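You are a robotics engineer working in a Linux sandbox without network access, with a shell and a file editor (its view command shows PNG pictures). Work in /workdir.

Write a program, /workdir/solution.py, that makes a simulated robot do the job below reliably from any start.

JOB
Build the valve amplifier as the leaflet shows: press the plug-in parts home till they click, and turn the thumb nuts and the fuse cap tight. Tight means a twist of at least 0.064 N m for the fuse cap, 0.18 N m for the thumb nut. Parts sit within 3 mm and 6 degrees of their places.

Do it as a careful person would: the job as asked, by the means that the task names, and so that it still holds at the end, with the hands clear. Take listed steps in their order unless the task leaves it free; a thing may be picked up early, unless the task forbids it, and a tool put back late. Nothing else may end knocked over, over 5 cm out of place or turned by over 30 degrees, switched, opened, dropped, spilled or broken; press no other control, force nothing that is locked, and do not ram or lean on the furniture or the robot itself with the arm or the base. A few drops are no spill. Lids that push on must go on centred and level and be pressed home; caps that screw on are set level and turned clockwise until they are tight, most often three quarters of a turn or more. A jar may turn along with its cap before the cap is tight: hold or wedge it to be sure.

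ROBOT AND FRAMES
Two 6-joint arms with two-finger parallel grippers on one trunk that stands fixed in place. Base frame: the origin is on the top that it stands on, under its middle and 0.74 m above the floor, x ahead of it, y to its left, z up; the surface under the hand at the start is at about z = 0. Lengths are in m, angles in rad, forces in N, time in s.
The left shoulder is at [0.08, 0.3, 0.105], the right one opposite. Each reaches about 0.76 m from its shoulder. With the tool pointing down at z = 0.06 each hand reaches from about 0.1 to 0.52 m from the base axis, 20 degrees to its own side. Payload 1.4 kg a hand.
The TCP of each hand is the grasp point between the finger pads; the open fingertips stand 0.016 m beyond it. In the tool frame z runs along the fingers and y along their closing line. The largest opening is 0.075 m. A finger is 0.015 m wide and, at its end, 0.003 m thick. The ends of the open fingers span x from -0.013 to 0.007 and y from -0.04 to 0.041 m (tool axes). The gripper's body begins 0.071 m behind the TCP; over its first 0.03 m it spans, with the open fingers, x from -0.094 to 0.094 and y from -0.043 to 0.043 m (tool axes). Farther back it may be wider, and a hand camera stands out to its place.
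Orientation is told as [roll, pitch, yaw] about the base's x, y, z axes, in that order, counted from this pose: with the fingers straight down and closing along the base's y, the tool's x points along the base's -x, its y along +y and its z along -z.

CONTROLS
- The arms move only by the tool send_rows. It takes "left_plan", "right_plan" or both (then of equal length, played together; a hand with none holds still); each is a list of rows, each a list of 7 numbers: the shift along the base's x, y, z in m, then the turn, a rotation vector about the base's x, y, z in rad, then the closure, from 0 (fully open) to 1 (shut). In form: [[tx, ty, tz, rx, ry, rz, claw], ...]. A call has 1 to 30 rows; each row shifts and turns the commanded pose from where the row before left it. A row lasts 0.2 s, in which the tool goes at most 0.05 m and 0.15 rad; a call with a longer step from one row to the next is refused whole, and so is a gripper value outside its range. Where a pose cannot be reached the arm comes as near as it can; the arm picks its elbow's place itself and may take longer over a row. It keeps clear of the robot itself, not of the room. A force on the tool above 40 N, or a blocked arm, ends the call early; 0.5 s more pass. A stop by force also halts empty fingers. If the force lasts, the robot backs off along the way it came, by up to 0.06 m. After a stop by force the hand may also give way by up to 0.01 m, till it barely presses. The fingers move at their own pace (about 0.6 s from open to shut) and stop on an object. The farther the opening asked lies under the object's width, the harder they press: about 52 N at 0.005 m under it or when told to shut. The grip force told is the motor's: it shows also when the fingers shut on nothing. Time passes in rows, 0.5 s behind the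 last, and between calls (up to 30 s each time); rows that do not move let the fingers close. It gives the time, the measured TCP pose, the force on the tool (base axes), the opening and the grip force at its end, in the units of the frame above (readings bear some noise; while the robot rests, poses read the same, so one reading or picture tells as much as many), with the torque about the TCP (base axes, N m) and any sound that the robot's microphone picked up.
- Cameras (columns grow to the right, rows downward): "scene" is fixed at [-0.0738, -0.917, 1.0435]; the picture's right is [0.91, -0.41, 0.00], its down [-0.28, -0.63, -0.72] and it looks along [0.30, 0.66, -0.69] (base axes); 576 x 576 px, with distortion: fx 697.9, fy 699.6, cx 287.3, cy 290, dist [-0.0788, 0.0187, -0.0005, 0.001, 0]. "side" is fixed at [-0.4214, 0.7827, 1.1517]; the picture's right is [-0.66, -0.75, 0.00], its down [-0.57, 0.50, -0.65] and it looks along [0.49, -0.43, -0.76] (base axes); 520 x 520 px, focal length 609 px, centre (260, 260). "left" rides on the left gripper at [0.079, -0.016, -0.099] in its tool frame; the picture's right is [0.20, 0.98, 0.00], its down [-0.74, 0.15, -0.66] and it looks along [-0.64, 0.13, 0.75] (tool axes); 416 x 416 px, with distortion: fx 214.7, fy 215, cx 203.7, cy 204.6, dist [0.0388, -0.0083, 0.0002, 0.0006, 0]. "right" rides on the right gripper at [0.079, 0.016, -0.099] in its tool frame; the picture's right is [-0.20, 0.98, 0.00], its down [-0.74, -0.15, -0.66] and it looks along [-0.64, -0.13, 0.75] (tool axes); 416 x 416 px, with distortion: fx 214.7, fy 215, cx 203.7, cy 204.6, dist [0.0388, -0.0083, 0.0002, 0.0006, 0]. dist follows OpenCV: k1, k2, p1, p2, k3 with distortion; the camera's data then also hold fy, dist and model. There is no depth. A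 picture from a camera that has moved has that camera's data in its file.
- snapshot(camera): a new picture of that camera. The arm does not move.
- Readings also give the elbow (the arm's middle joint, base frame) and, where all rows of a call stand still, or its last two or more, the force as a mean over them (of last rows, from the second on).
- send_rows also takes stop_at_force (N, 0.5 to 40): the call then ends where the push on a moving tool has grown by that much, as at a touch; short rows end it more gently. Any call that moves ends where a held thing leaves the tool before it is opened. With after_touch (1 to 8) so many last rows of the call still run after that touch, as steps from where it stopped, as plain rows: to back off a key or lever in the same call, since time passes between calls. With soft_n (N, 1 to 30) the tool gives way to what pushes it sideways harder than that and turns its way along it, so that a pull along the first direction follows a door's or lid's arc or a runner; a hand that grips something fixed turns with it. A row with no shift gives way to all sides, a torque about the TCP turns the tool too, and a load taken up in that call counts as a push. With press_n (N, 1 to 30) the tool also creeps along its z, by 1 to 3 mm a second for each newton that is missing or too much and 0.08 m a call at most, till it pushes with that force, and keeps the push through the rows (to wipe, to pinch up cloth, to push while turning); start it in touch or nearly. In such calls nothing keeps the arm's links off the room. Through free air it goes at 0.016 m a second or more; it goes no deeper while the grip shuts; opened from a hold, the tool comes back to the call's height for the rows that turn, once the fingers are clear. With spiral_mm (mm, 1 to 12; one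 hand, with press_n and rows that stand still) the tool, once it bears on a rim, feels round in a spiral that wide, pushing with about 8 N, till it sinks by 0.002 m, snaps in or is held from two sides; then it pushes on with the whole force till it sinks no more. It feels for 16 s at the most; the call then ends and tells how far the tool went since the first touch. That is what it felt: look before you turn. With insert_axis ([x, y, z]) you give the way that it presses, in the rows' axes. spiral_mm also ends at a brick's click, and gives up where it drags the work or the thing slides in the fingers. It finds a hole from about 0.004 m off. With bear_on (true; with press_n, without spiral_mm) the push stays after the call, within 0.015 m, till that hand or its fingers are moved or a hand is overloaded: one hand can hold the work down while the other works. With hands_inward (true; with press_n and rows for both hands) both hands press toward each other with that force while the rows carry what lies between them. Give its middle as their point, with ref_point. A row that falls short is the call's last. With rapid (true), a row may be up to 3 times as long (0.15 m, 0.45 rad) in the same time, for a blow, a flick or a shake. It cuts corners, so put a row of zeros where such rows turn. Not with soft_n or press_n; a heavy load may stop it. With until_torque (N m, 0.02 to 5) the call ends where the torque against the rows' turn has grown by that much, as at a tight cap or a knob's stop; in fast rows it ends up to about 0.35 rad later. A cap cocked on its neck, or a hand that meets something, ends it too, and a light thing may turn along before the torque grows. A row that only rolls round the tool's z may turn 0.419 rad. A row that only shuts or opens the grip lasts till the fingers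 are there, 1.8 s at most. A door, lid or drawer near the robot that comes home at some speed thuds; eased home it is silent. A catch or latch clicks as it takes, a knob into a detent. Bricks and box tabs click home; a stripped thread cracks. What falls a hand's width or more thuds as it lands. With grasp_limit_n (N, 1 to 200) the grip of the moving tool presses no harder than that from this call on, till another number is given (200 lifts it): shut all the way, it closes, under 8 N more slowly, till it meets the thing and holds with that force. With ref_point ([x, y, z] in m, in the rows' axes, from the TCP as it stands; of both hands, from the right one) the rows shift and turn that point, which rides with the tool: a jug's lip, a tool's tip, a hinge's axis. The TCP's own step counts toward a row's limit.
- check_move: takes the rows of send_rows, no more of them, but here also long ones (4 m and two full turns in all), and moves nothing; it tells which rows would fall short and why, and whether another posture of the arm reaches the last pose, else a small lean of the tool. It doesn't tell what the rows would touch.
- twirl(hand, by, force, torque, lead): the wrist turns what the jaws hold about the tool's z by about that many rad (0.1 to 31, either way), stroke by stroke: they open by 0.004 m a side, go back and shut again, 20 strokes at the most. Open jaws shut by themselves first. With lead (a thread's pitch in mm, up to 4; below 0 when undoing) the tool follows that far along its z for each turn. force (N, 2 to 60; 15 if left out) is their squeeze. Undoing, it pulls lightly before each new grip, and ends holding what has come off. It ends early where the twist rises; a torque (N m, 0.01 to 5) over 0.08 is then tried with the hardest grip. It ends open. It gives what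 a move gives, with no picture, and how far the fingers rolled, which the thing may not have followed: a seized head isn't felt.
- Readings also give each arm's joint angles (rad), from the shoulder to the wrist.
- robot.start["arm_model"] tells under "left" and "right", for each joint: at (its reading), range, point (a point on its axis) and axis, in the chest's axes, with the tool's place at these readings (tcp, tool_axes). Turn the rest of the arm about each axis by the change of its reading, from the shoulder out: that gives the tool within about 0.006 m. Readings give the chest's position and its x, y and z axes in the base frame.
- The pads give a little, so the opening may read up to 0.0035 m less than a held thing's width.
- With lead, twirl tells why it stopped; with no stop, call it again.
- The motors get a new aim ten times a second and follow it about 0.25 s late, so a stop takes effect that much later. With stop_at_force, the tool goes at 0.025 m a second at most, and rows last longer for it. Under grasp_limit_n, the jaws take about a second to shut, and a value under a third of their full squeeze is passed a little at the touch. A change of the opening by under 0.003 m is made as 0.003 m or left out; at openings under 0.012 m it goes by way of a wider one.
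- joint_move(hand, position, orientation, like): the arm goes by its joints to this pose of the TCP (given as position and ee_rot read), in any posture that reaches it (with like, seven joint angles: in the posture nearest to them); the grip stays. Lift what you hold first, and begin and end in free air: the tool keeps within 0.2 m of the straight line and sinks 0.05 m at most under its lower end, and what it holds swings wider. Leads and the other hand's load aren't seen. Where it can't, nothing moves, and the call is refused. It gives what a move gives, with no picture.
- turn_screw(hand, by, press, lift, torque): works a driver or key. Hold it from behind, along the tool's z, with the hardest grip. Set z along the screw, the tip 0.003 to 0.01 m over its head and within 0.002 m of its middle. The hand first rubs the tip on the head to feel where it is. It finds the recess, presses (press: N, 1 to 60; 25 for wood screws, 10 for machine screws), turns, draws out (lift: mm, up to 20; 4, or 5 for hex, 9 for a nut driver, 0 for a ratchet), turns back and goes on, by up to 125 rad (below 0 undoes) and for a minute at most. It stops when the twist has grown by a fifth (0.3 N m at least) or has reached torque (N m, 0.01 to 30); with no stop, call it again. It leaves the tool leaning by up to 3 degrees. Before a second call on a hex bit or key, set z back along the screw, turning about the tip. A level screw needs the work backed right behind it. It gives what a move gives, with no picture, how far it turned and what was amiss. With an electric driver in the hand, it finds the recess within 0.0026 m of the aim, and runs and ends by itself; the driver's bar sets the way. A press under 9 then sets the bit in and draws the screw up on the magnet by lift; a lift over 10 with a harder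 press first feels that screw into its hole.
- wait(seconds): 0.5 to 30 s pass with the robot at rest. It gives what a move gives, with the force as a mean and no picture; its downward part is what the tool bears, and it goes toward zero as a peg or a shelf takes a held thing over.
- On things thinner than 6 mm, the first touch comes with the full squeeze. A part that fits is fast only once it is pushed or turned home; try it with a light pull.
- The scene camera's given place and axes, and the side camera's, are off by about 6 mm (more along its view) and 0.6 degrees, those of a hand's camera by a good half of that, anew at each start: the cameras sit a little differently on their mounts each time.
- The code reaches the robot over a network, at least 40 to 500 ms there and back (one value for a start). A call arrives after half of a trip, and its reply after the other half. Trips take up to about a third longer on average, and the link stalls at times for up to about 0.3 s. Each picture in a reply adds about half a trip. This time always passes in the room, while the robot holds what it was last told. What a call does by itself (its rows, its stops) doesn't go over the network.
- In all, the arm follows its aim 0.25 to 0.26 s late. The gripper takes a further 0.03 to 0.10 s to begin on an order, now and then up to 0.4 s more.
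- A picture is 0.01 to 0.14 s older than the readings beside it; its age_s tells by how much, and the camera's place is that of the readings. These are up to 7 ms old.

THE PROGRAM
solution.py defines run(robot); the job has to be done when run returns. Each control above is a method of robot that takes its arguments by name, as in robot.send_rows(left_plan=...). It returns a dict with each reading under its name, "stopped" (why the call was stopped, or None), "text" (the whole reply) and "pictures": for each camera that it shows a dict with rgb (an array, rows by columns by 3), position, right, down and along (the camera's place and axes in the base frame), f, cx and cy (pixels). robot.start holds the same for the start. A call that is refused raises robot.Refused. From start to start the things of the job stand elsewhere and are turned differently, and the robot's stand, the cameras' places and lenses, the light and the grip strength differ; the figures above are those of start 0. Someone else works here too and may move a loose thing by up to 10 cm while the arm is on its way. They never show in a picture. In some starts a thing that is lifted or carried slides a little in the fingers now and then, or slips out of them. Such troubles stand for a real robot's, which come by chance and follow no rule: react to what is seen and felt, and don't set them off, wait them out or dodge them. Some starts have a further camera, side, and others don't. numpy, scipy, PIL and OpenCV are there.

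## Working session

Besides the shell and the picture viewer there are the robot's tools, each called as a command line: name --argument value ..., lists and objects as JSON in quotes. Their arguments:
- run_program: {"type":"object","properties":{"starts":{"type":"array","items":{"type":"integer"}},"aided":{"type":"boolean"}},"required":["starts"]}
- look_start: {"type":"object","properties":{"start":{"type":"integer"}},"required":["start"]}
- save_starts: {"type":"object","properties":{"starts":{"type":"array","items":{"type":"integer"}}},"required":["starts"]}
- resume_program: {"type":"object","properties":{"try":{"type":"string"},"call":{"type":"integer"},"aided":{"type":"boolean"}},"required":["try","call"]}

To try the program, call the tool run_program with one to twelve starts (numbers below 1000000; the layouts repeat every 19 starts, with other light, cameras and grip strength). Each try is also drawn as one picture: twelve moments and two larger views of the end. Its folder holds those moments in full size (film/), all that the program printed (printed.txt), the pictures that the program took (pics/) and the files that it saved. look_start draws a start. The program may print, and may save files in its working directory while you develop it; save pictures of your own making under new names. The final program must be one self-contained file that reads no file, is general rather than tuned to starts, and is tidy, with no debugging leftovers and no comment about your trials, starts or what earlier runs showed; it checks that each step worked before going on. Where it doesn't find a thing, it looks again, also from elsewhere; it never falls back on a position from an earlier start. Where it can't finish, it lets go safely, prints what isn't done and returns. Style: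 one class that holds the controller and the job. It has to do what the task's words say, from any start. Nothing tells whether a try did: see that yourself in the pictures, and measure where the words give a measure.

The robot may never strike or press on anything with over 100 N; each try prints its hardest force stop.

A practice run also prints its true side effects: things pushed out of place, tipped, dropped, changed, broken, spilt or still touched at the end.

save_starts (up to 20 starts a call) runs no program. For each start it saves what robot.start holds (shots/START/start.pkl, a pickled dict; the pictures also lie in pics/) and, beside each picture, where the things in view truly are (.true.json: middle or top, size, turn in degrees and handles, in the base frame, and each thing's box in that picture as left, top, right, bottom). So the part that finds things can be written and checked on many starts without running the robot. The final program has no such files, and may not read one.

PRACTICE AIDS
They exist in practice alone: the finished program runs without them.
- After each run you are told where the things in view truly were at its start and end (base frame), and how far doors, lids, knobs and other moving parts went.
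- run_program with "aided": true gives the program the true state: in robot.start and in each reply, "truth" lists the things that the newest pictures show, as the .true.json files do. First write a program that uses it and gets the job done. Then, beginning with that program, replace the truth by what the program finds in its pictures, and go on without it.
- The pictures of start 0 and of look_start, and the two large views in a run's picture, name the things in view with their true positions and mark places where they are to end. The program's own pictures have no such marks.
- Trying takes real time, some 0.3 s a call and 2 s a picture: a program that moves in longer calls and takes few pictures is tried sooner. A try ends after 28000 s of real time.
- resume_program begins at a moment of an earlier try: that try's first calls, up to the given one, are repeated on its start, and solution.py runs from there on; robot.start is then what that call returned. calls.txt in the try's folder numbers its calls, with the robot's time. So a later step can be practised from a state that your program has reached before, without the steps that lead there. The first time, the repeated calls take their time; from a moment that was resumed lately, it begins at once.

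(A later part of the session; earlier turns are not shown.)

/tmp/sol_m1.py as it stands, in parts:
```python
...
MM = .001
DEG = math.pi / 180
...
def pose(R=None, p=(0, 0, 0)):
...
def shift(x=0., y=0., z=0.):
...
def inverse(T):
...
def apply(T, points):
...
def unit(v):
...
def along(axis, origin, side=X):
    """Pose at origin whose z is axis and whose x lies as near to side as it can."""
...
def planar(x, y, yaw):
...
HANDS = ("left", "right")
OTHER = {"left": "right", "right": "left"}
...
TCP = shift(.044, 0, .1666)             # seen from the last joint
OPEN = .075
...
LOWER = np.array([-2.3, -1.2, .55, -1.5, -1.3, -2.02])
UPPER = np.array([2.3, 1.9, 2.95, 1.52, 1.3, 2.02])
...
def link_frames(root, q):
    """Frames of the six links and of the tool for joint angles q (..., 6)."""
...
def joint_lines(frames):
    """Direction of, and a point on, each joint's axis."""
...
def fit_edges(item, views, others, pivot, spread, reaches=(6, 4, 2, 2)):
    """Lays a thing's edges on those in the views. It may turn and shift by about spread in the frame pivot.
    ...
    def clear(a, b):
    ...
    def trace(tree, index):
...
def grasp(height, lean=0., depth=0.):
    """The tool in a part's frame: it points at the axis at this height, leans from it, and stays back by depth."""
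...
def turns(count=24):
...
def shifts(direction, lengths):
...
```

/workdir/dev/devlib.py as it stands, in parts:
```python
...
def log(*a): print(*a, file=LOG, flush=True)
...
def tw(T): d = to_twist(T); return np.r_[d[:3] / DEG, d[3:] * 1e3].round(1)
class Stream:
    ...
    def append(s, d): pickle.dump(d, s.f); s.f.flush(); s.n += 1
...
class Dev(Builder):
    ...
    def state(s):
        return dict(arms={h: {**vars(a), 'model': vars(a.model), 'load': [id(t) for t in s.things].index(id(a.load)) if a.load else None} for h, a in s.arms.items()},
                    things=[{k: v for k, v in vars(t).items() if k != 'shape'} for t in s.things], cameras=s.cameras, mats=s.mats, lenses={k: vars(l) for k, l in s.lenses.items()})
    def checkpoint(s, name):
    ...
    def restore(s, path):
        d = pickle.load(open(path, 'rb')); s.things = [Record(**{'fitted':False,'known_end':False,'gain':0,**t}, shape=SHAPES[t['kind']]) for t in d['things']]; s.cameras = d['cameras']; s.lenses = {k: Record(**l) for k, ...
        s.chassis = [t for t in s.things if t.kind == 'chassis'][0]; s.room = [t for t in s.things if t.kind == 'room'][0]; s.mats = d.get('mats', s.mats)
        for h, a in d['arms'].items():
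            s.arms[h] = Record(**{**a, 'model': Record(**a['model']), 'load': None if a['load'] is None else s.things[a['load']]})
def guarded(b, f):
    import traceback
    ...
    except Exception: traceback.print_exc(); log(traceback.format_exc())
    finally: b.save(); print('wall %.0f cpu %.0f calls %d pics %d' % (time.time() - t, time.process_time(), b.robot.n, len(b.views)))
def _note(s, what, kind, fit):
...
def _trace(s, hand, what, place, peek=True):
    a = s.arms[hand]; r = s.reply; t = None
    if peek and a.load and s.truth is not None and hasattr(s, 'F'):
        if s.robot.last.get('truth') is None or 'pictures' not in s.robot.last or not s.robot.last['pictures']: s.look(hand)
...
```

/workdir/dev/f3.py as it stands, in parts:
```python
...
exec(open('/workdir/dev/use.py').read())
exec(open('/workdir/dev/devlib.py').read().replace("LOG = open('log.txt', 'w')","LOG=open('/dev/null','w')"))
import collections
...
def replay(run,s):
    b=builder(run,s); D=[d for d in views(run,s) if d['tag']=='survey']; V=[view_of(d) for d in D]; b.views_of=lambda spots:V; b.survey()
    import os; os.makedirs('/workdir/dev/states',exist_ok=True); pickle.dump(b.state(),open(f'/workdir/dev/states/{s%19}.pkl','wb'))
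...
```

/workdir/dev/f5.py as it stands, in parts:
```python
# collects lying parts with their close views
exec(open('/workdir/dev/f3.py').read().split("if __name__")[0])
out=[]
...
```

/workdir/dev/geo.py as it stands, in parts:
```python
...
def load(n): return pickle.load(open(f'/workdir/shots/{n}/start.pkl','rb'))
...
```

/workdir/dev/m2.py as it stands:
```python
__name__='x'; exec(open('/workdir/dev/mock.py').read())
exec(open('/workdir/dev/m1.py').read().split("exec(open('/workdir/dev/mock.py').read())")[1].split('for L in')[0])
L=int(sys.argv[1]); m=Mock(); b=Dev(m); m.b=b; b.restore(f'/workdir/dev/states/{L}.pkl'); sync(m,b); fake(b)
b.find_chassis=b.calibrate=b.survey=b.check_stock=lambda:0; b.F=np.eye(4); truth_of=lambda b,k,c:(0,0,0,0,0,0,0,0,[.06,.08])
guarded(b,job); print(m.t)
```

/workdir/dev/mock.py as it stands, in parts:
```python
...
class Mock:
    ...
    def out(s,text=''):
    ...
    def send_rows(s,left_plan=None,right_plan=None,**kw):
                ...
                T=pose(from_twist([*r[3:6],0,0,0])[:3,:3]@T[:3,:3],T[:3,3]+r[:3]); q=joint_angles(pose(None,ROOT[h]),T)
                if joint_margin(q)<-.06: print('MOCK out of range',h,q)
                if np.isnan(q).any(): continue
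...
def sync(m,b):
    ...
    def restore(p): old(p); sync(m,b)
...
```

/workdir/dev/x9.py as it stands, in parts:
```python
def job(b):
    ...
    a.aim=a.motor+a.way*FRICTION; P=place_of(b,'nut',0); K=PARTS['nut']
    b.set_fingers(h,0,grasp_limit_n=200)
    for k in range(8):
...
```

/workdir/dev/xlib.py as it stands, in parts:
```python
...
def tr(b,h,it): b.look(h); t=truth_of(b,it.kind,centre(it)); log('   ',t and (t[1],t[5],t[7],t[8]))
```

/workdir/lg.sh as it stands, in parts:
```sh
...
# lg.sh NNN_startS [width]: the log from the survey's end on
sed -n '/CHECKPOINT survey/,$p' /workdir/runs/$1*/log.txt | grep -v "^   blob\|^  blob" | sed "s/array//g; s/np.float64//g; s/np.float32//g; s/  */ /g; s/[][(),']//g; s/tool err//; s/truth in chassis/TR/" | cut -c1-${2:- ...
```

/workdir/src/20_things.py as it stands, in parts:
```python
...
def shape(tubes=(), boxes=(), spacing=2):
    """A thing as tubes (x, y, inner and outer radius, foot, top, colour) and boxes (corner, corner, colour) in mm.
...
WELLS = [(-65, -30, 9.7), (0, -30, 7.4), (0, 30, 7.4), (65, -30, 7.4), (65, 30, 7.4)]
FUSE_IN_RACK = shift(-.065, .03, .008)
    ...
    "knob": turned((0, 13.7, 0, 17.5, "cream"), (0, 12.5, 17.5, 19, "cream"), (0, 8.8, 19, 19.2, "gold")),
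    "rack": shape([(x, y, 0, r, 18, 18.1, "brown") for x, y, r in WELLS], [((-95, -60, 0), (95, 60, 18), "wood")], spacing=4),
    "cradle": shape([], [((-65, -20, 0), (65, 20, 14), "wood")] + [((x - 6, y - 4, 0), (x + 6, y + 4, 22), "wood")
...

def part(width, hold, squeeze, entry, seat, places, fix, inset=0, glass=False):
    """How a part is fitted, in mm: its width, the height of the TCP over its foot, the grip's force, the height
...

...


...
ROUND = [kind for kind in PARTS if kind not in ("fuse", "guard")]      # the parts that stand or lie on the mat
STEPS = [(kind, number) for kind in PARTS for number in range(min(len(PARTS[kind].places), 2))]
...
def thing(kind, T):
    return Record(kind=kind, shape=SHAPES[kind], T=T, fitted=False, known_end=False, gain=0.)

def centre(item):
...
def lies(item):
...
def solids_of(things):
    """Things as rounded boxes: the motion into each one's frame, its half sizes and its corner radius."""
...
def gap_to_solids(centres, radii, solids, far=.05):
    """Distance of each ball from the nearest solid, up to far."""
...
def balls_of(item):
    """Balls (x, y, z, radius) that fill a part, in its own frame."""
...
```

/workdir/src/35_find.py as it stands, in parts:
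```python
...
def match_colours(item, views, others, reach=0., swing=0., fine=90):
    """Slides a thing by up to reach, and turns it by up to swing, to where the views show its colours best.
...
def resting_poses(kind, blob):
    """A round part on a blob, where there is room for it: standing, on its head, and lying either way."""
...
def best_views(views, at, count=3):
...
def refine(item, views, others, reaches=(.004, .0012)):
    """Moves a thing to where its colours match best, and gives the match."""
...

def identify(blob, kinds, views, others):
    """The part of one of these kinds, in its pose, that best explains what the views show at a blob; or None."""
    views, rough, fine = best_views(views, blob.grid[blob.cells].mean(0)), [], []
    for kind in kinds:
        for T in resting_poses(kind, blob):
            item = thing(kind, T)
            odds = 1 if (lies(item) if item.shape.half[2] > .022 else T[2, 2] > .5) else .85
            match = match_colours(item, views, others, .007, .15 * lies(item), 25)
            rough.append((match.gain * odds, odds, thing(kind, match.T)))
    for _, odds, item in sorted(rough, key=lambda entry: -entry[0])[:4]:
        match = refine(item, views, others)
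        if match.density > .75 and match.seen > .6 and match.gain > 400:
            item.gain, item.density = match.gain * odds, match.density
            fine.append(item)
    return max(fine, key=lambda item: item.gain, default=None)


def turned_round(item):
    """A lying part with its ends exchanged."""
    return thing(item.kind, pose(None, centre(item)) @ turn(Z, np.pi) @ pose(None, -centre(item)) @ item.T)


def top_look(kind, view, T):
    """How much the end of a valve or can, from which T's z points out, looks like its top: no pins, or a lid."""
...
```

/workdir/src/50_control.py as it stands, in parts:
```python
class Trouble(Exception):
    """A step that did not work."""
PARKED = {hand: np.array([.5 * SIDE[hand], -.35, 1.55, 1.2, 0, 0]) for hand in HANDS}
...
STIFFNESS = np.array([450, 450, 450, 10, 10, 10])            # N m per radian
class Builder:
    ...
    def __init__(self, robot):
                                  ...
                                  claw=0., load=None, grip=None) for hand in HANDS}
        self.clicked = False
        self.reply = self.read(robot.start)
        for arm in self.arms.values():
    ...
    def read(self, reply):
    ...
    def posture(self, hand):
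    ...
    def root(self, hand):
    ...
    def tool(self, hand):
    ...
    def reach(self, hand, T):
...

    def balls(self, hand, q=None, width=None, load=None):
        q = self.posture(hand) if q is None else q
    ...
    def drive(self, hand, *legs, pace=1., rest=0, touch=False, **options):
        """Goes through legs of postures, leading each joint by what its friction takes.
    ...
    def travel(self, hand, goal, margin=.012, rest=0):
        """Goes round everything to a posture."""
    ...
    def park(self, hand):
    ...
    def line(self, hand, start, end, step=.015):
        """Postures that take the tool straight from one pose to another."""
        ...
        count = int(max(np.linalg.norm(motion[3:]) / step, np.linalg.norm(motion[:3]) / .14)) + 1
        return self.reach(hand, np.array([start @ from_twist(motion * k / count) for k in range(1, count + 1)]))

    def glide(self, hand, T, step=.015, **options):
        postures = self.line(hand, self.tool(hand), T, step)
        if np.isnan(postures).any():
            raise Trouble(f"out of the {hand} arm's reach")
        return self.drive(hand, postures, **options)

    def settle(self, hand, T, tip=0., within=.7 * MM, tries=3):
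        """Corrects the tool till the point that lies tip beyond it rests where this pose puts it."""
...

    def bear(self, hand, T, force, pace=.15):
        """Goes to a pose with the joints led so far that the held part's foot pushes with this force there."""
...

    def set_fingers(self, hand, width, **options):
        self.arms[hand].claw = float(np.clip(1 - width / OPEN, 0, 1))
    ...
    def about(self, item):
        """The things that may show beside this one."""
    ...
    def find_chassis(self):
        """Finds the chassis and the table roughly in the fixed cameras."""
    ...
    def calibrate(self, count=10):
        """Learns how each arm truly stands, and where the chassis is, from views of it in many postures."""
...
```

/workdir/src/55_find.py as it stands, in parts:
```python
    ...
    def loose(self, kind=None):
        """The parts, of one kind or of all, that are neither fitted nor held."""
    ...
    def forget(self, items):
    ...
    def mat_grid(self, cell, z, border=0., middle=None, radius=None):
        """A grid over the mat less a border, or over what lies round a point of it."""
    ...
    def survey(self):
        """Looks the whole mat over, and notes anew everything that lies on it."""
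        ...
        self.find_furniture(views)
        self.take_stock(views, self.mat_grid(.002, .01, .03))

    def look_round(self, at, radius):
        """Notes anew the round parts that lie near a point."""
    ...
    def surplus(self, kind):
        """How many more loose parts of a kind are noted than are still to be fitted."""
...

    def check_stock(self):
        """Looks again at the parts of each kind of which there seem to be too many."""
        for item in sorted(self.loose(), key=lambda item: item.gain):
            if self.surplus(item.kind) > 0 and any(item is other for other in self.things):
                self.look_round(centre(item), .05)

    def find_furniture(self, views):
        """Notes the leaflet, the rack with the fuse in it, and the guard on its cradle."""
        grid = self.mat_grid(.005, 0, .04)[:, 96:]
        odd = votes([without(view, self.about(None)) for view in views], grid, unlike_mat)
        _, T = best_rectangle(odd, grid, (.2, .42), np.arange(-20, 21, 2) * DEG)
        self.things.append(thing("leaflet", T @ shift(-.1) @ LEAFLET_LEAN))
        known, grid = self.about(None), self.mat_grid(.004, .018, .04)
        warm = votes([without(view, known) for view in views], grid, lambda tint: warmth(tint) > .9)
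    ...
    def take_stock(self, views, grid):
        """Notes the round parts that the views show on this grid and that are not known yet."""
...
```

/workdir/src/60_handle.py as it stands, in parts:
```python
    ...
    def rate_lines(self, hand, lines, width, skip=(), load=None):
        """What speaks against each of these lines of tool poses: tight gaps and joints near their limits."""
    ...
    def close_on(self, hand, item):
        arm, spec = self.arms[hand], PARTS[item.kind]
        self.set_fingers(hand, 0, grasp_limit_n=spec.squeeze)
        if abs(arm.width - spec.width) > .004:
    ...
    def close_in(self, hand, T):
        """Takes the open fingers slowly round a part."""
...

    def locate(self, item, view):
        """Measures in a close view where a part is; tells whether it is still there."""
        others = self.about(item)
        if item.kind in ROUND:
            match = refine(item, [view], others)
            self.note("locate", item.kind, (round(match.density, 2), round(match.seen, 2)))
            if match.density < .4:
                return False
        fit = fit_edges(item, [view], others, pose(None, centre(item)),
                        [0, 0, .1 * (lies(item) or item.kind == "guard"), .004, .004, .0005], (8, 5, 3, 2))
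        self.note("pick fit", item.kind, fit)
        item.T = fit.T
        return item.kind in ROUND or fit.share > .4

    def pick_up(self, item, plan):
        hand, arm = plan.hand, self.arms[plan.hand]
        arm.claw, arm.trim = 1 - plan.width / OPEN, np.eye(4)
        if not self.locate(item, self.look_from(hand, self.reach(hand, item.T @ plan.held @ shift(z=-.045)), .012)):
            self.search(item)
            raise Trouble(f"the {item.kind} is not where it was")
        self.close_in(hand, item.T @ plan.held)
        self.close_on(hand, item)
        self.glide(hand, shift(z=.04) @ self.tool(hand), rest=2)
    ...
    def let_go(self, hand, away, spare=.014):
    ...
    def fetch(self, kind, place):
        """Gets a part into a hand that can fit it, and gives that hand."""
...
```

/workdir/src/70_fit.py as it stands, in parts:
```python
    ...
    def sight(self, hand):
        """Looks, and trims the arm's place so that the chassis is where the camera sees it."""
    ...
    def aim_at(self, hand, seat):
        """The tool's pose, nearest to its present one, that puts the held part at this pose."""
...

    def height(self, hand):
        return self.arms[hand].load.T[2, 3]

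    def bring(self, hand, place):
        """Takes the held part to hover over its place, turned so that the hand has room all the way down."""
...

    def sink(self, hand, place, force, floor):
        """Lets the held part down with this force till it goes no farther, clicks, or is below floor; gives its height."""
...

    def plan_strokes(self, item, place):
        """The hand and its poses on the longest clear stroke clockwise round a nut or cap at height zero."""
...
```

View /workdir/v/b.png

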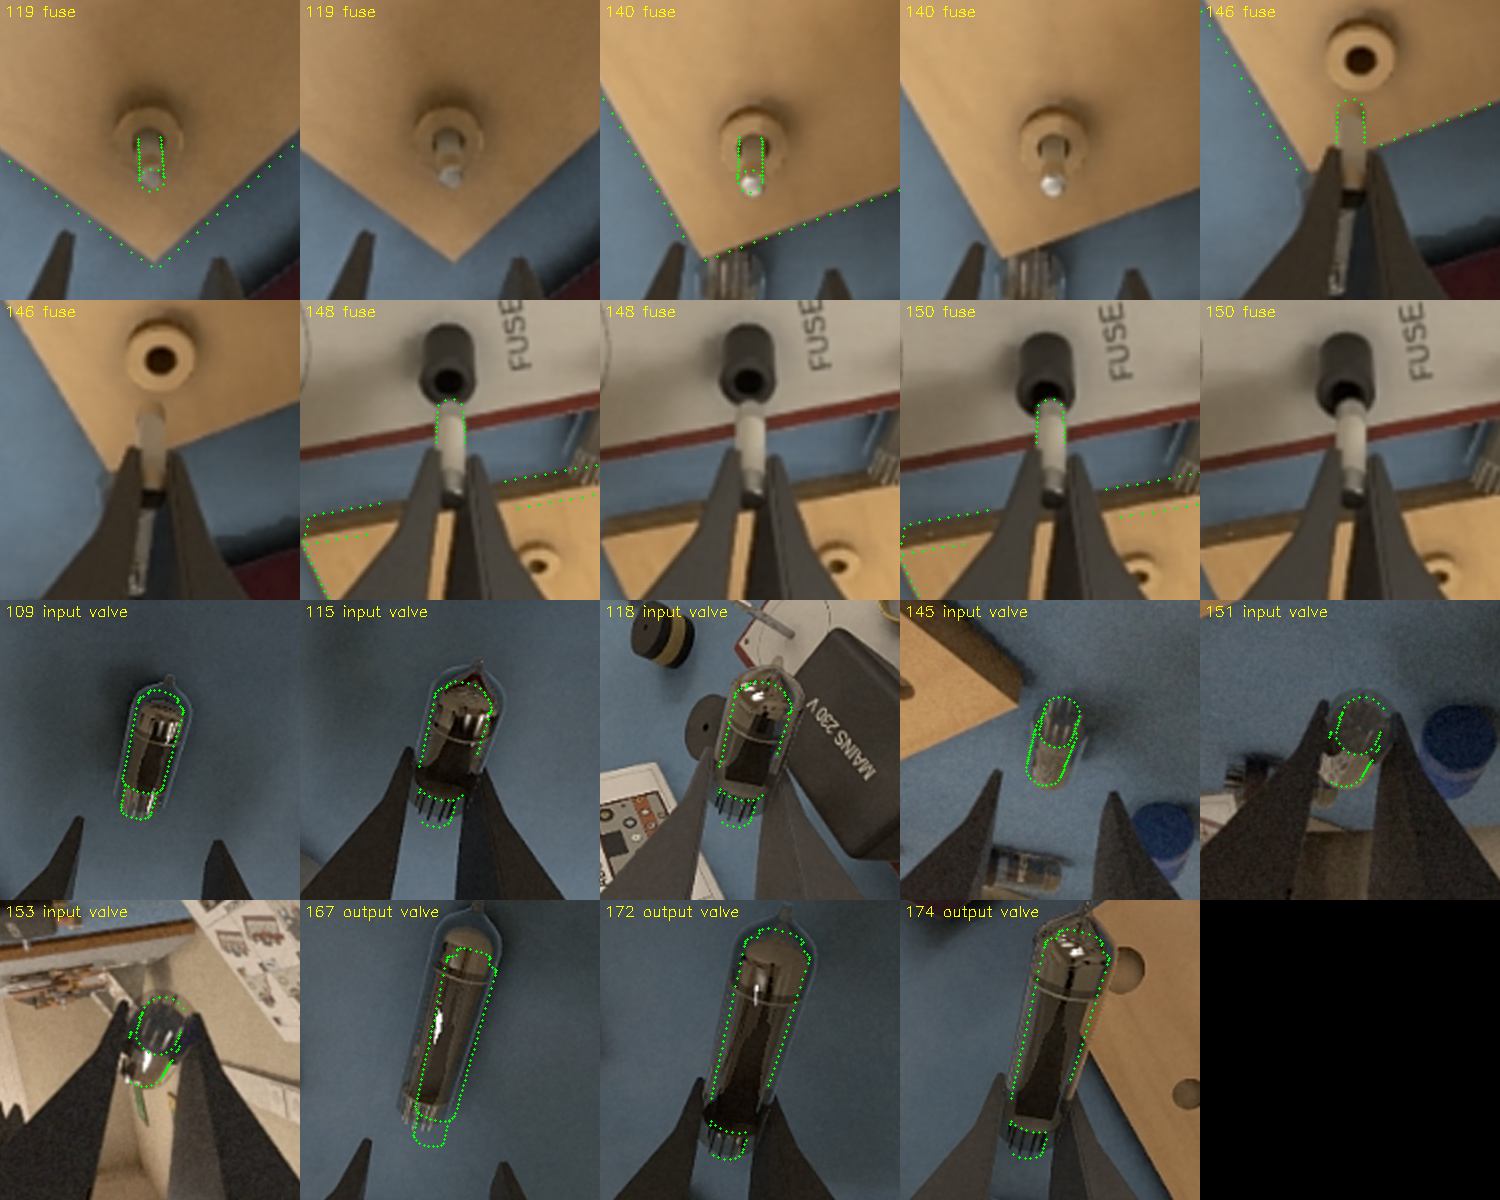

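```bash
cd /workdir && python3 - <<'E'
p='src/70_fit.py'; s=open(p).read()
old=s[s.index('    def sink'):s.index('    def plan_strokes')]
s=s.replace(old,'''    def lower(self, hand, T, floor):
        """Lets the held part down till it bears on something or its foot is at floor, and gives its height.

        T is the tool's pose with the foot at height zero.
        """
        goal = self.height(hand)
        while goal > floor and self.height(hand) < goal + 2.3 * MM:
            goal -= 2 * MM
            if not self.drive(hand, [self.reach_or_fail(hand, shift(z=goal) @ T)], pace=.15, rest=1, touch=True):
                break
        return self.height(hand)

    def feel_in(self, hand, place):
        """Sets the held part down beside the mouth of its place and slides it to and fro; tells whether it dropped in."""
        arm, T = self.arms[hand], self.aim_at(hand, place)
        spec, ahead = PARTS[arm.load.kind], unit(T[:3, 0] * [1, 1, 0])
        across, spot, deep = np.cross(Z, ahead), -spec.sweep * ahead, spec.entry - (.009 if spec.glass else .0035)
        self.glide(hand, pose(None, spot + (spec.entry + .003) * Z) @ T, rest=1)
        level = self.lower(hand, pose(None, spot) @ T, deep - .003)
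        self.trace(hand, "set down", place)
        if level < deep:
            return True
        pulls = [2., 2.]
        for count in range(16):
            side = (0, .5, -.5, -1, 0, 1, 1.5, .5, -.7, -1.5, -2, -1, 1, 2, 2.5, -2.5)[count] * spec.sweep / 2.5
            spot = (-1) ** count * spec.sweep * (1 + count / 24) * ahead + side * across
            way = unit(spot - (arm.load.T - place)[:3, 3] * [1, 1, 0])
            self.bear(hand, pose(None, spot + level * Z) @ T, pulls[count % 2] * way - 10 * Z, pace=.2)
            end = (arm.load.T - place)[:3, 3]
            self.slid(count, pulls[count % 2], end @ ahead, end @ across, end[2] - level)
            if end[2] < level - 1.6 * MM or self.clicked:
                return True
            pulls[count % 2] = np.clip(pulls[count % 2] + 300 * (spot - end) @ way, 0, 8)
        return False

    def slide_down(self, hand, place):
        """Takes a part that has entered its place down till it rests, and gives its height."""
        T, rest = self.aim_at(hand, place), PARTS[self.arms[hand].load.kind].rest
        if self.height(hand) > rest + .009:
            self.glide(hand, shift(z=rest + .006) @ T, rest=1, stop_at_force=25)
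        return self.lower(hand, T, rest - .009)

    def press(self, hand, T, forces, tip):
        """Bears down ever harder with the point tip beyond the TCP, till something clicks; T is the tool's pose at no height."""
        for force in forces:
            if not self.clicked:
                self.bear(hand, shift(z=self.tool(hand)[2, 3] - T[2, 3]) @ T, -force * Z, tip)
                self.trace(hand, "press %d" % force, T)
        return self.clicked

    def release(self, hand, place):
        """Eases off, lets the part go where it is, and lifts the hand clear of it."""
        item = self.arms[hand].load
        self.drive(hand, [self.posture(hand)], pace=.3)
        item.T, item.fitted = along(Z, place[:3, 3] + PARTS[item.kind].seat * Z, item.T[:3, 0]), True
        self.let_go(hand, shift(z=max(2 * item.shape.middle[2] - PARTS[item.kind].hold, 0) + .028) @ self.tool(hand), .012)

    def withdraw(self, hand):
        """Eases off and lifts the held part out of its place."""
        self.drive(hand, [self.posture(hand)], pace=.3)
        rise = PARTS[self.arms[hand].load.kind].entry + .012 - self.height(hand)
        self.glide(hand, shift(z=max(rise, .006)) @ self.tool(hand), pace=.3, rest=1)

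    def insert(self, hand, place):
        """Puts the held part into its place, presses it home if it is a plug-in part, and lets it go."""
        arm = self.arms[hand]
        item, spec = arm.load, PARTS[arm.load.kind]
        for _ in range(3):
            self.bring(hand, place)
            self.clicked = False
            entered = self.feel_in(hand, place)
            self.trace(hand, "felt %s" % entered, place)
            if entered or spec.glass:
                level = self.slide_down(hand, place)
                self.trace(hand, "down", place)
                down = entered and level < spec.rest + (.006 if spec.glass else .003)
                if spec.fix == "press" and (down or spec.glass):
                    self.press(hand, self.aim_at(hand, place), (12, 17, 22, 26), inverse(self.tool(hand)) @ item.T[:, 3])
                if down or self.clicked:
                    return self.release(hand, place)
            self.withdraw(hand)
        raise Trouble(f"the {item.kind} does not go into its place")

    def push_home(self, item, place):
        """Presses with both fingertips on the top of a part that has not clicked yet."""
        spec, top = PARTS[item.kind], 2 * item.shape.middle[2]
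        leans = np.array([0, -8, -15, 8, 16]) * DEG
        tools = (place @ turns()[:, None] @ np.array([grasp(spec.seat + top, lean, .016) for lean in leans])).reshape(-1, 4, 4)
        width = .5 * spec.width
        rates = [self.rate_lines(hand, shifts(Z, (-.004, .02)) @ tools[:, None], width, [item]) + np.tile(4 * abs(leans), 24) for hand in HANDS]
        if np.isinf(np.min(rates)):
            raise Trouble(f"no hand has room to press the {item.kind}")
        side, k = np.unravel_index(np.argmin(rates), np.shape(rates))
        hand, T = HANDS[side], tools[k]
        self.park(OTHER[hand])
        self.set_fingers(hand, width)
        self.travel(hand, self.reach(hand, shift(z=.02) @ T), rest=2)
        self.sight(hand)
        self.glide(hand, shift(z=.008) @ T, rest=1)
        self.settle(hand, shift(z=.008) @ T, .016)
        self.lower(hand, shift(z=-T[2, 3]) @ T, T[2, 3] - .012)
        self.press(hand, T, (15, 21, 27, 33, 33), [0, 0, .016, 1])
        self.drive(hand, [self.posture(hand)], pace=.3)
        self.glide(hand, shift(z=.02) @ T)
        if not self.clicked:
            raise Trouble(f"the {item.kind} does not click home")

''')
s=s.replace('''    def height(self, hand):
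        return self.arms[hand].load.T[2, 3]''','''    def height(self, hand):
        """The height of the held part's foot, or of the empty hand's TCP."""
        return (self.arms[hand].load.T if self.arms[hand].load else self.tool(hand))[2, 3]''')
s+='''
    def tighten(self, item, place):
        """Turns a nut or cap clockwise, stroke by stroke, till it has twice withstood more than the twist asked for."""
        spec, plan = PARTS[item.kind], self.plan_strokes(item, place)
        hand, arm, thread = plan.hand, self.arms[plan.hand], THREADS[item.kind]
        self.note("strokes", hand, (5 * len(plan.tools), tw(plan.lean)))
        self.park(OTHER[hand])
        arm.claw = 1 - (spec.width + .012) / OPEN
        self.travel(hand, self.reach(hand, shift(z=spec.rest + .025) @ plan.tools[0]), rest=2)
        self.sight(hand)
        self.close_in(hand, shift(z=spec.rest) @ plan.tools[0])
        turned, stops = 0., 0
        while True:
            tools = shift(z=max(spec.rest - turned / (2 * np.pi) * thread.pitch, spec.seat)) @ plan.tools
            self.set_fingers(hand, 0, grasp_limit_n=thread.squeeze)
            if abs(arm.width - spec.width) > .003:
                self.set_fingers(hand, spec.width + .012)
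                raise Trouble(f"the {hand} hand misses the {item.kind} that it is to turn")
            done = self.drive(hand, self.reach(hand, tools[1:]), pace=.5 if stops else 1, touch=True, until_torque=thread.torque)
            steps = int(np.argmax(tools[:, :3, 0] @ self.tool(hand)[:3, 0]))
            self.stroke(hand, item, done, steps * 5, tools[steps])
            turned, stops = turned + steps * 5 * DEG, 0 if done else 1 + stops * (steps < 9)
            self.drive(hand, [self.reach(hand, tools[steps])], pace=.5)
            self.set_fingers(hand, spec.width + .012)
            if stops == 2 or turned > 2 * np.pi * ((spec.rest - spec.seat) / thread.pitch + 4):
                break
            self.drive(hand, self.reach(hand, tools[steps::-1]), rest=1)
            self.settle(hand, tools[0], tries=1)
        self.glide(hand, shift(z=.03) @ self.tool(hand))
        if stops < 2:
            raise Trouble(f"the {item.kind} does not get tight")

'''
open(p,'w').write(s)

p='src/20_things.py'; s=open(p).read()
old=s[s.index('def part(width'):s.index('ROUND = ')]
s=s.replace(old,'''def part(width, hold, heights, sweep, places, fix=None, inset=0, glass=False):
    """How a part is fitted, in mm: its width; the TCP's height over its foot; the heights at which its foot meets its
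    place, comes to rest, and is home; how far it is slid about to find the way in; its places on the chassis; and what
    makes it fast. A long part is taken off the mat at inset from its foot.
    """
    entry, rest, seat = np.array(heights) * MM
    return Record(width=width * MM, hold=hold * MM, entry=entry, rest=rest, seat=seat, sweep=sweep * MM,
                  places=np.array(places) * MM, fix=fix, inset=inset * MM, glass=glass)


def pair(x, y):
    return [(x, y), (-x, y)]


PARTS = {
    "transformer": part(56, 23, (106, 52, 52), 2.5, pair(118.4, 75.6)),
    "nut": part(25, 19, (106, 100, 94), 2.5, pair(118.4, 75.6) + pair(145.4, -45), "screw"),
    "fuse": part(6, 38, (71.8, 52, 52), 2.5, [(-135.2, 11.4)]),
    "fuse cap": part(22, 24, (72.5, 67, 64), 3, [(-135.2, 11.4)], "screw"),
    "rectifier": part(29.5, 48, (62.9, 53, 52), 3, [(0, 11.4)], "press", 19, True),
    "capacitor": part(35, 42, (60.5, 53, 52), 3, pair(62.2, 11.4), "press", 15),
    "input valve": part(21, 41, (59, 54, 53), 4, pair(29.3, -45), "press", 14, True),
    "output valve": part(21, 44, (59, 54, 53), 4, pair(88, -45), "press", 14, True),
    "can": part(26.5, 41, (107, 59, 59), 2, pair(29.3, -45), "press", 13),
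    "guard": part(46, 9, (106, 89, 89), 2.5, [(0, -45)]),
    "knob": part(27, 21, (65.2, 54, 53), 3, pair(58.1, -91.9), "press"),
}
THREADS = {"nut": Record(pitch=MM, squeeze=45, torque=.25), "fuse cap": Record(pitch=MM, squeeze=30, torque=.12)}
''')
s=s.replace('''for x, y, r in WELLS], [((-95''','''for x, y, r in WELLS] + [(-65, 30, 4, 9.7, 18, 24, "wood")],
                  [((-95''')
open(p,'w').write(s)

p='src/50_control.py'; s=open(p).read()
old=s[s.index('    def bear'):s.index('    def set_fingers')]
s=s.replace(old,'''    def bear(self, hand, T, force, tip=None, pace=.15):
        """Goes to a pose with the joints led so far that a point of the tool, or the held part's foot, pushes with a force."""
        q = self.reach_or_fail(hand, T)
        axes, points = joint_lines(link_frames(self.root(hand), q))
        tip = self.arms[hand].grip[:, 3] if tip is None else tip
        lead = np.cross(axes, (T @ tip)[:3] - points) @ force / STIFFNESS
        return self.drive(hand, [np.clip(q + lead, LOWER - .01, UPPER + .01)], pace=pace, rest=1, touch=True)

''')
s=s.replace('''    def balls(self, hand''','''    def reach_or_fail(self, hand, T):
        q = self.reach(hand, T)
        if np.isnan(q).any():
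            raise Trouble(f"out of the {hand} arm's reach")
        return q

    def balls(self, hand''')
s=s.replace('''        return self.reach(hand, np.array([start @ from_twist''','''        return self.reach_or_fail(hand, np.array([start @ from_twist''')
s=s.replace('''        postures = self.line(hand, self.tool(hand), T, step)
        if np.isnan(postures).any():
            raise Trouble(f"out of the {hand} arm's reach")
        return self.drive(hand, postures, **options)''','''        return self.drive(hand, self.line(hand, self.tool(hand), T, step), **options)''')
open(p,'w').write(s)

p='src/60_handle.py'; s=open(p).read()
s=s.replace("grasp_limit_n=spec.squeeze","grasp_limit_n=200")
old=s[s.index('    def locate'):s.index('    def pick_up')]
s=s.replace(old,'''    def locate(self, item, view):
        """Measures in a close view where a part is; tells whether it is still there."""
        others, doubt = self.about(item), .004
        if item.kind == "fuse":
            rack = next(other for other in others if other.kind == "rack")
            fit = fit_edges(rack, [view], self.about(rack), item.T, [0, 0, .02, .004, .004, .001], (8, 5, 3, 2))
            self.note("rack", item.kind, fit)
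            if fit.share < .4:
                return False
            rack.T, item.T, doubt = fit.T, fit.T @ FUSE_IN_RACK, .0005
        elif item.kind in ROUND:
            match = refine(item, [view], others)
            self.note("locate", item.kind, (round(match.density, 2), round(match.seen, 2)))
            if match.density < .4:
                return False
        fit = fit_edges(item, [view], others, pose(None, centre(item)),
                        [0, 0, .1 * (lies(item) or item.kind == "guard"), doubt, doubt, .0005], (8, 5, 3, 2))
        self.note("pick fit", item.kind, fit)
        item.T = fit.T
        return item.kind != "guard" or fit.share > .4

''')
open(p,'w').write(s)

p='src/35_find.py'; s=open(p).read()
old=s[s.index('def identify'):s.index('def turned_round')]
s=s.replace(old,'''def identify(blob, kinds, views, others):
    """The part, in its pose, that best explains what the views show at a blob, with its rivals of other kinds; or None."""
    views, solids, rough, fine = best_views(views, blob.grid[blob.cells].mean(0)), solids_of(others), [], []
    for kind in kinds:
        for T in resting_poses(kind, blob):
            item = thing(kind, T)
            odds = 1 if (lies(item) if item.shape.half[2] > .022 else T[2, 2] > .5) else .8
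            match = match_colours(item, views, others, .007, .15 * lies(item), 25)
            rough.append((match.gain * odds, odds, thing(kind, match.T)))
    for _, odds, item in sorted(rough, key=lambda entry: -entry[0])[:5]:
        match, balls = refine(item, views, others), balls_of(item)
        if match.density > .75 and match.seen > .6 and match.gain > 400:
            overlaps = gap_to_solids(apply(item.T, balls[:, :3]), balls[:, 3], solids).min() < -.005
            item.gain, item.density = match.gain * odds * (1 - .2 * overlaps), match.density
            fine.append(item)
    fine.sort(key=lambda item: -item.gain)
    if fine:
        fine[0].rivals = fine[1:]
        return fine[0]
    return None


''')
open(p,'w').write(s)
p='src/20_things.py'; s=open(p).read()
s=s.replace("known_end=False, gain=0.)","known_end=False, gain=0., rivals=[])")
open(p,'w').write(s)
p='src/55_find.py'; s=open(p).read()
old=s[s.index('    def check_stock'):s.index('    def find_furniture')]
s=s.replace(old,'''    def check_stock(self):
        """Looks again at the parts of each kind of which there seem to be too many, and sorts out mistaken ones."""
        for item in sorted(self.loose(), key=lambda item: item.gain):
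            if self.surplus(item.kind) > 0 and any(item is other for other in self.things):
                self.look_round(centre(item), .05)
        swaps = [(rival.gain / item.gain, item, rival) for item in self.loose() for rival in item.rivals]
        for likeness, item, rival in sorted(swaps, key=lambda swap: -swap[0]):
            if likeness > .6 and self.surplus(item.kind) > 0 > self.surplus(rival.kind):
                vars(item).update(vars(rival))
        for item in sorted(self.loose(), key=lambda item: item.gain):
            item.doubtful = self.surplus(item.kind) > 0 and item.gain < .6 * max(other.gain for other in self.loose(item.kind))

''')
s=s.replace('''        for item in sorted(self.loose(), key=lambda item: item.gain):
            item.doubtful = self.surplus(item.kind) > 0 and item.gain < .6 * max(other.gain for other in self.loose(item.kind))
''','''        for item in sorted(self.loose(), key=lambda item: item.gain):
            if self.surplus(item.kind) > 0:
                self.forget([item])
''')
s=s.replace('''        self.take_stock(views, self.mat_grid(.002, .01, .03))
''','''        self.take_stock(views, self.mat_grid(.002, .01, .03))
        self.check_stock()
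''')
open(p,'w').write(s)
p='dev/devlib.py'; s=open(p).read()
s=s.replace("if k != 'shape'}","if k not in ('shape','rivals')}").replace("'gain':0,","'gain':0,'rivals':[],")
s+='''def _stroke(s, hand, item, done, deg, T):
    a=s.arms[hand]; r=s.reply; log('   stroke',deg,'done',done,'err',tw(inverse(T)@s.tool(hand)),'F',a.force,'M',np.round(a.torque*100),'w %.1f'%(a.width*1e3),r['stopped'] or '',[l for l in r['text'].split('\\n') if l.startswith('heard')] or '')
Dev.stroke=_stroke
'''
s=s.replace("    if peek and a.load and s.truth","    if not a.load: return log(what,'n',s.robot.n,'z %.1f'%(s.height(hand)*1e3),'F',a.force,'clicked',s.clicked)\n    if what.startswith('press'): place=s.place\n    s.place=place\n    if peek and a.load and s.truth")
open(p,'w').write(s)
p='dev/f3.py'; s=open(p).read()
s=s.replace("b.views_of=lambda spots:V;","b.views_of=lambda *a:V; b.look_round=lambda *a:0;")
open(p,'w').write(s)
E
cat > src/80_job.py <<'E'
    # ------------------------------------------------------------ the job

    def do_step(self, kind, number):
        """Fits one part; where an earlier attempt has got it into its place, only makes it fast."""
        place = self.chassis.T @ shift(*PARTS[kind].places[number])
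        item = self.fitted.get((kind, number))
        if item is None:
            hand = self.fetch(kind, place)
            item = self.arms[hand].load
            self.insert(hand, place)
            self.fitted[kind, number] = item
        if PARTS[kind].fix == "screw":
            self.tighten(item, place)
        elif PARTS[kind].fix == "press" and not self.clicked:
            self.push_home(item, place)

E
sed -i 's/        self.clicked = False\n        self.reply/XX/' src/50_control.py && python3 - <<'E'
p='/workdir/src/50_control.py'; s=open(p).read()
s=s.replace("        self.clicked = False\n        self.reply","        self.clicked, self.fitted = False, {}\n        self.reply")
open(p,'w').write(s)
E
cat > dev/x12.py <<'E'
import os
def start_no(): 
    c=os.getcwd(); return int(c.split('start')[-1]) if 'start' in c else int(os.environ.get('ST',0))
def setF(b,robot):
    c=(robot.start.get('truth') or [None])[0]
    if c: b.F=b.chassis.T@inverse(planar(*c['centre'][:2],c['yaw']*DEG))
def step(b,kind,k):
    log('=====',kind,k,'t',b.reply['t']); b.tag=kind; b.checkpoint('%s%d'%(kind.replace(' ',''),k))
    try: b.do_step(kind,k)
    except Trouble as e:
        log('TROUBLE',e); print(kind,k,e)
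        if 'where it was' not in str(e): raise
        b.do_step(kind,k)
    if hasattr(b,'F'): tr(b,min(HANDS,key=lambda h:np.linalg.norm(b.tool(h)[:3,3]-centre(b.fitted[kind,k]))),b.fitted[kind,k])
def job(b):
    b.find_chassis(); b.calibrate(); setF(b,b.robot); b.tag='survey'; b.survey(); b.checkpoint('survey'); print({k:b.surplus(k) for k in PARTS if b.surplus(k)})
    for s in [[('input valve',0),('output valve',1),('can',0),('capacitor',0)],[('fuse',0),('fuse cap',0),('rectifier',0)],[('transformer',0),('nut',0),('guard',0),('nut',2)]][start_no()%3]: step(b,*s)
def run(robot): guarded(Dev(robot), job)
E
./build.sh dev/xlib.py dev/x12.py; cat > dev/m1.py <<'E'
# offline planning over layouts with the stand-in: m1.py layouts...
__name__='x'; exec(open('/workdir/dev/mock.py').read())
def fake(b):
    b.locate=lambda item,view:True; b.check_load=lambda h,v:0; b.sight=lambda h:0; b.look=lambda c:0
    def inspect(it): it.known_end=True
    b.inspect=inspect
    def feel_in(h,P): b.glide(h,b.aim_at(h,shift(z=PARTS[b.arms[h].load.kind].entry-.005)@P)); return True
    def slide_down(h,P): b.glide(h,b.aim_at(h,shift(z=PARTS[b.arms[h].load.kind].rest)@P)); return b.height(h)
    b.feel_in=feel_in; b.slide_down=slide_down
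for L in map(int,sys.argv[1:]):
    m=Mock(); b=Dev(m); m.b=b; b.restore(f'/workdir/dev/states/{L}.pkl'); sync(m,b); fake(b); notes=[]; b.note=lambda *a:notes.append(a); t0=time.time(); out=[]
    for kind,k in STEPS:
        P=b.chassis.T@shift(*PARTS[kind].places[k]); notes.clear(); s=''
        try:
            h=b.fetch(kind,P); it=b.arms[h].load; b.insert(h,P)
            if PARTS[kind].fix=='screw': p=b.plan_strokes(it,P); s=' %s%d@%d'%(p.hand[0],5*len(p.tools),round(math.asin(p.lean[2,0])/DEG))
        except Trouble as e:
            import traceback; s=' !!'+str(e)+str([f.name for f in traceback.extract_tb(e.__traceback__)][1:]); b.checkpoint(f'fail_{L}_{kind[:3]}{k}')
            for a in b.arms.values():
                if a.load: b.forget([a.load]); a.load=None
            b.things.append(thing(kind,shift(z=PARTS[kind].seat)@P)); b.things[-1].fitted=True
            for hh in HANDS: m.q[hh]=m.cmd[hh]=PARKED[hh].copy(); m.w[hh]=OPEN; b.arms[hh].claw=0; b.read(m.out()); b.arms[hh].aim=b.arms[hh].motor
        f=notes[0][2]; best=min(f.values(),key=lambda x:x[1]); r=[n[2] for n in notes if n[0]=='route']; rl=[n[2] for n in notes if n[0] in('relay','spot')]; br=[n[2] for n in notes if n[0]=='bring']
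        if rl: out.append('R'*(len(rl)//2))
        if best[1]>2.5 or '!!' in s or (s and int(s[2:].split('@')[0])<100) or (r and r[-1][1]>4) or (br and br[0]>2): out.append(f" {kind}{k} fit{best[1]} route{r[-1][1] if r else ''} bring{br}{s};")
    print(L,'%.0fs'%m.t,'cpu %.0f'%(time.time()-t0),''.join(out).replace('np.float64','').replace("'",''),flush=True)
E
sed -i "s/if joint_margin(q)<-.06: print('MOCK out of range',h,q)/if joint_margin(q)<-.1 and os.environ.get('V'): print('MOCK out of range',h,q)/" dev/mock.py
for s in 0 1 2; do ST=$s python3 dev/m2.py 11 2>&1 | tail -4; done
```

```text
2094 solution.py
{}
wall 4 cpu 5 calls 80 pics 0
171.2
{}
fuse cap 0 the fuse cap does not get tight
wall 1 cpu 2 calls 104 pics 0
254.80000000000004
{}
nut 0 the nut does not get tight
wall 1 cpu 2 calls 139 pics 0
344.6000000000001
```

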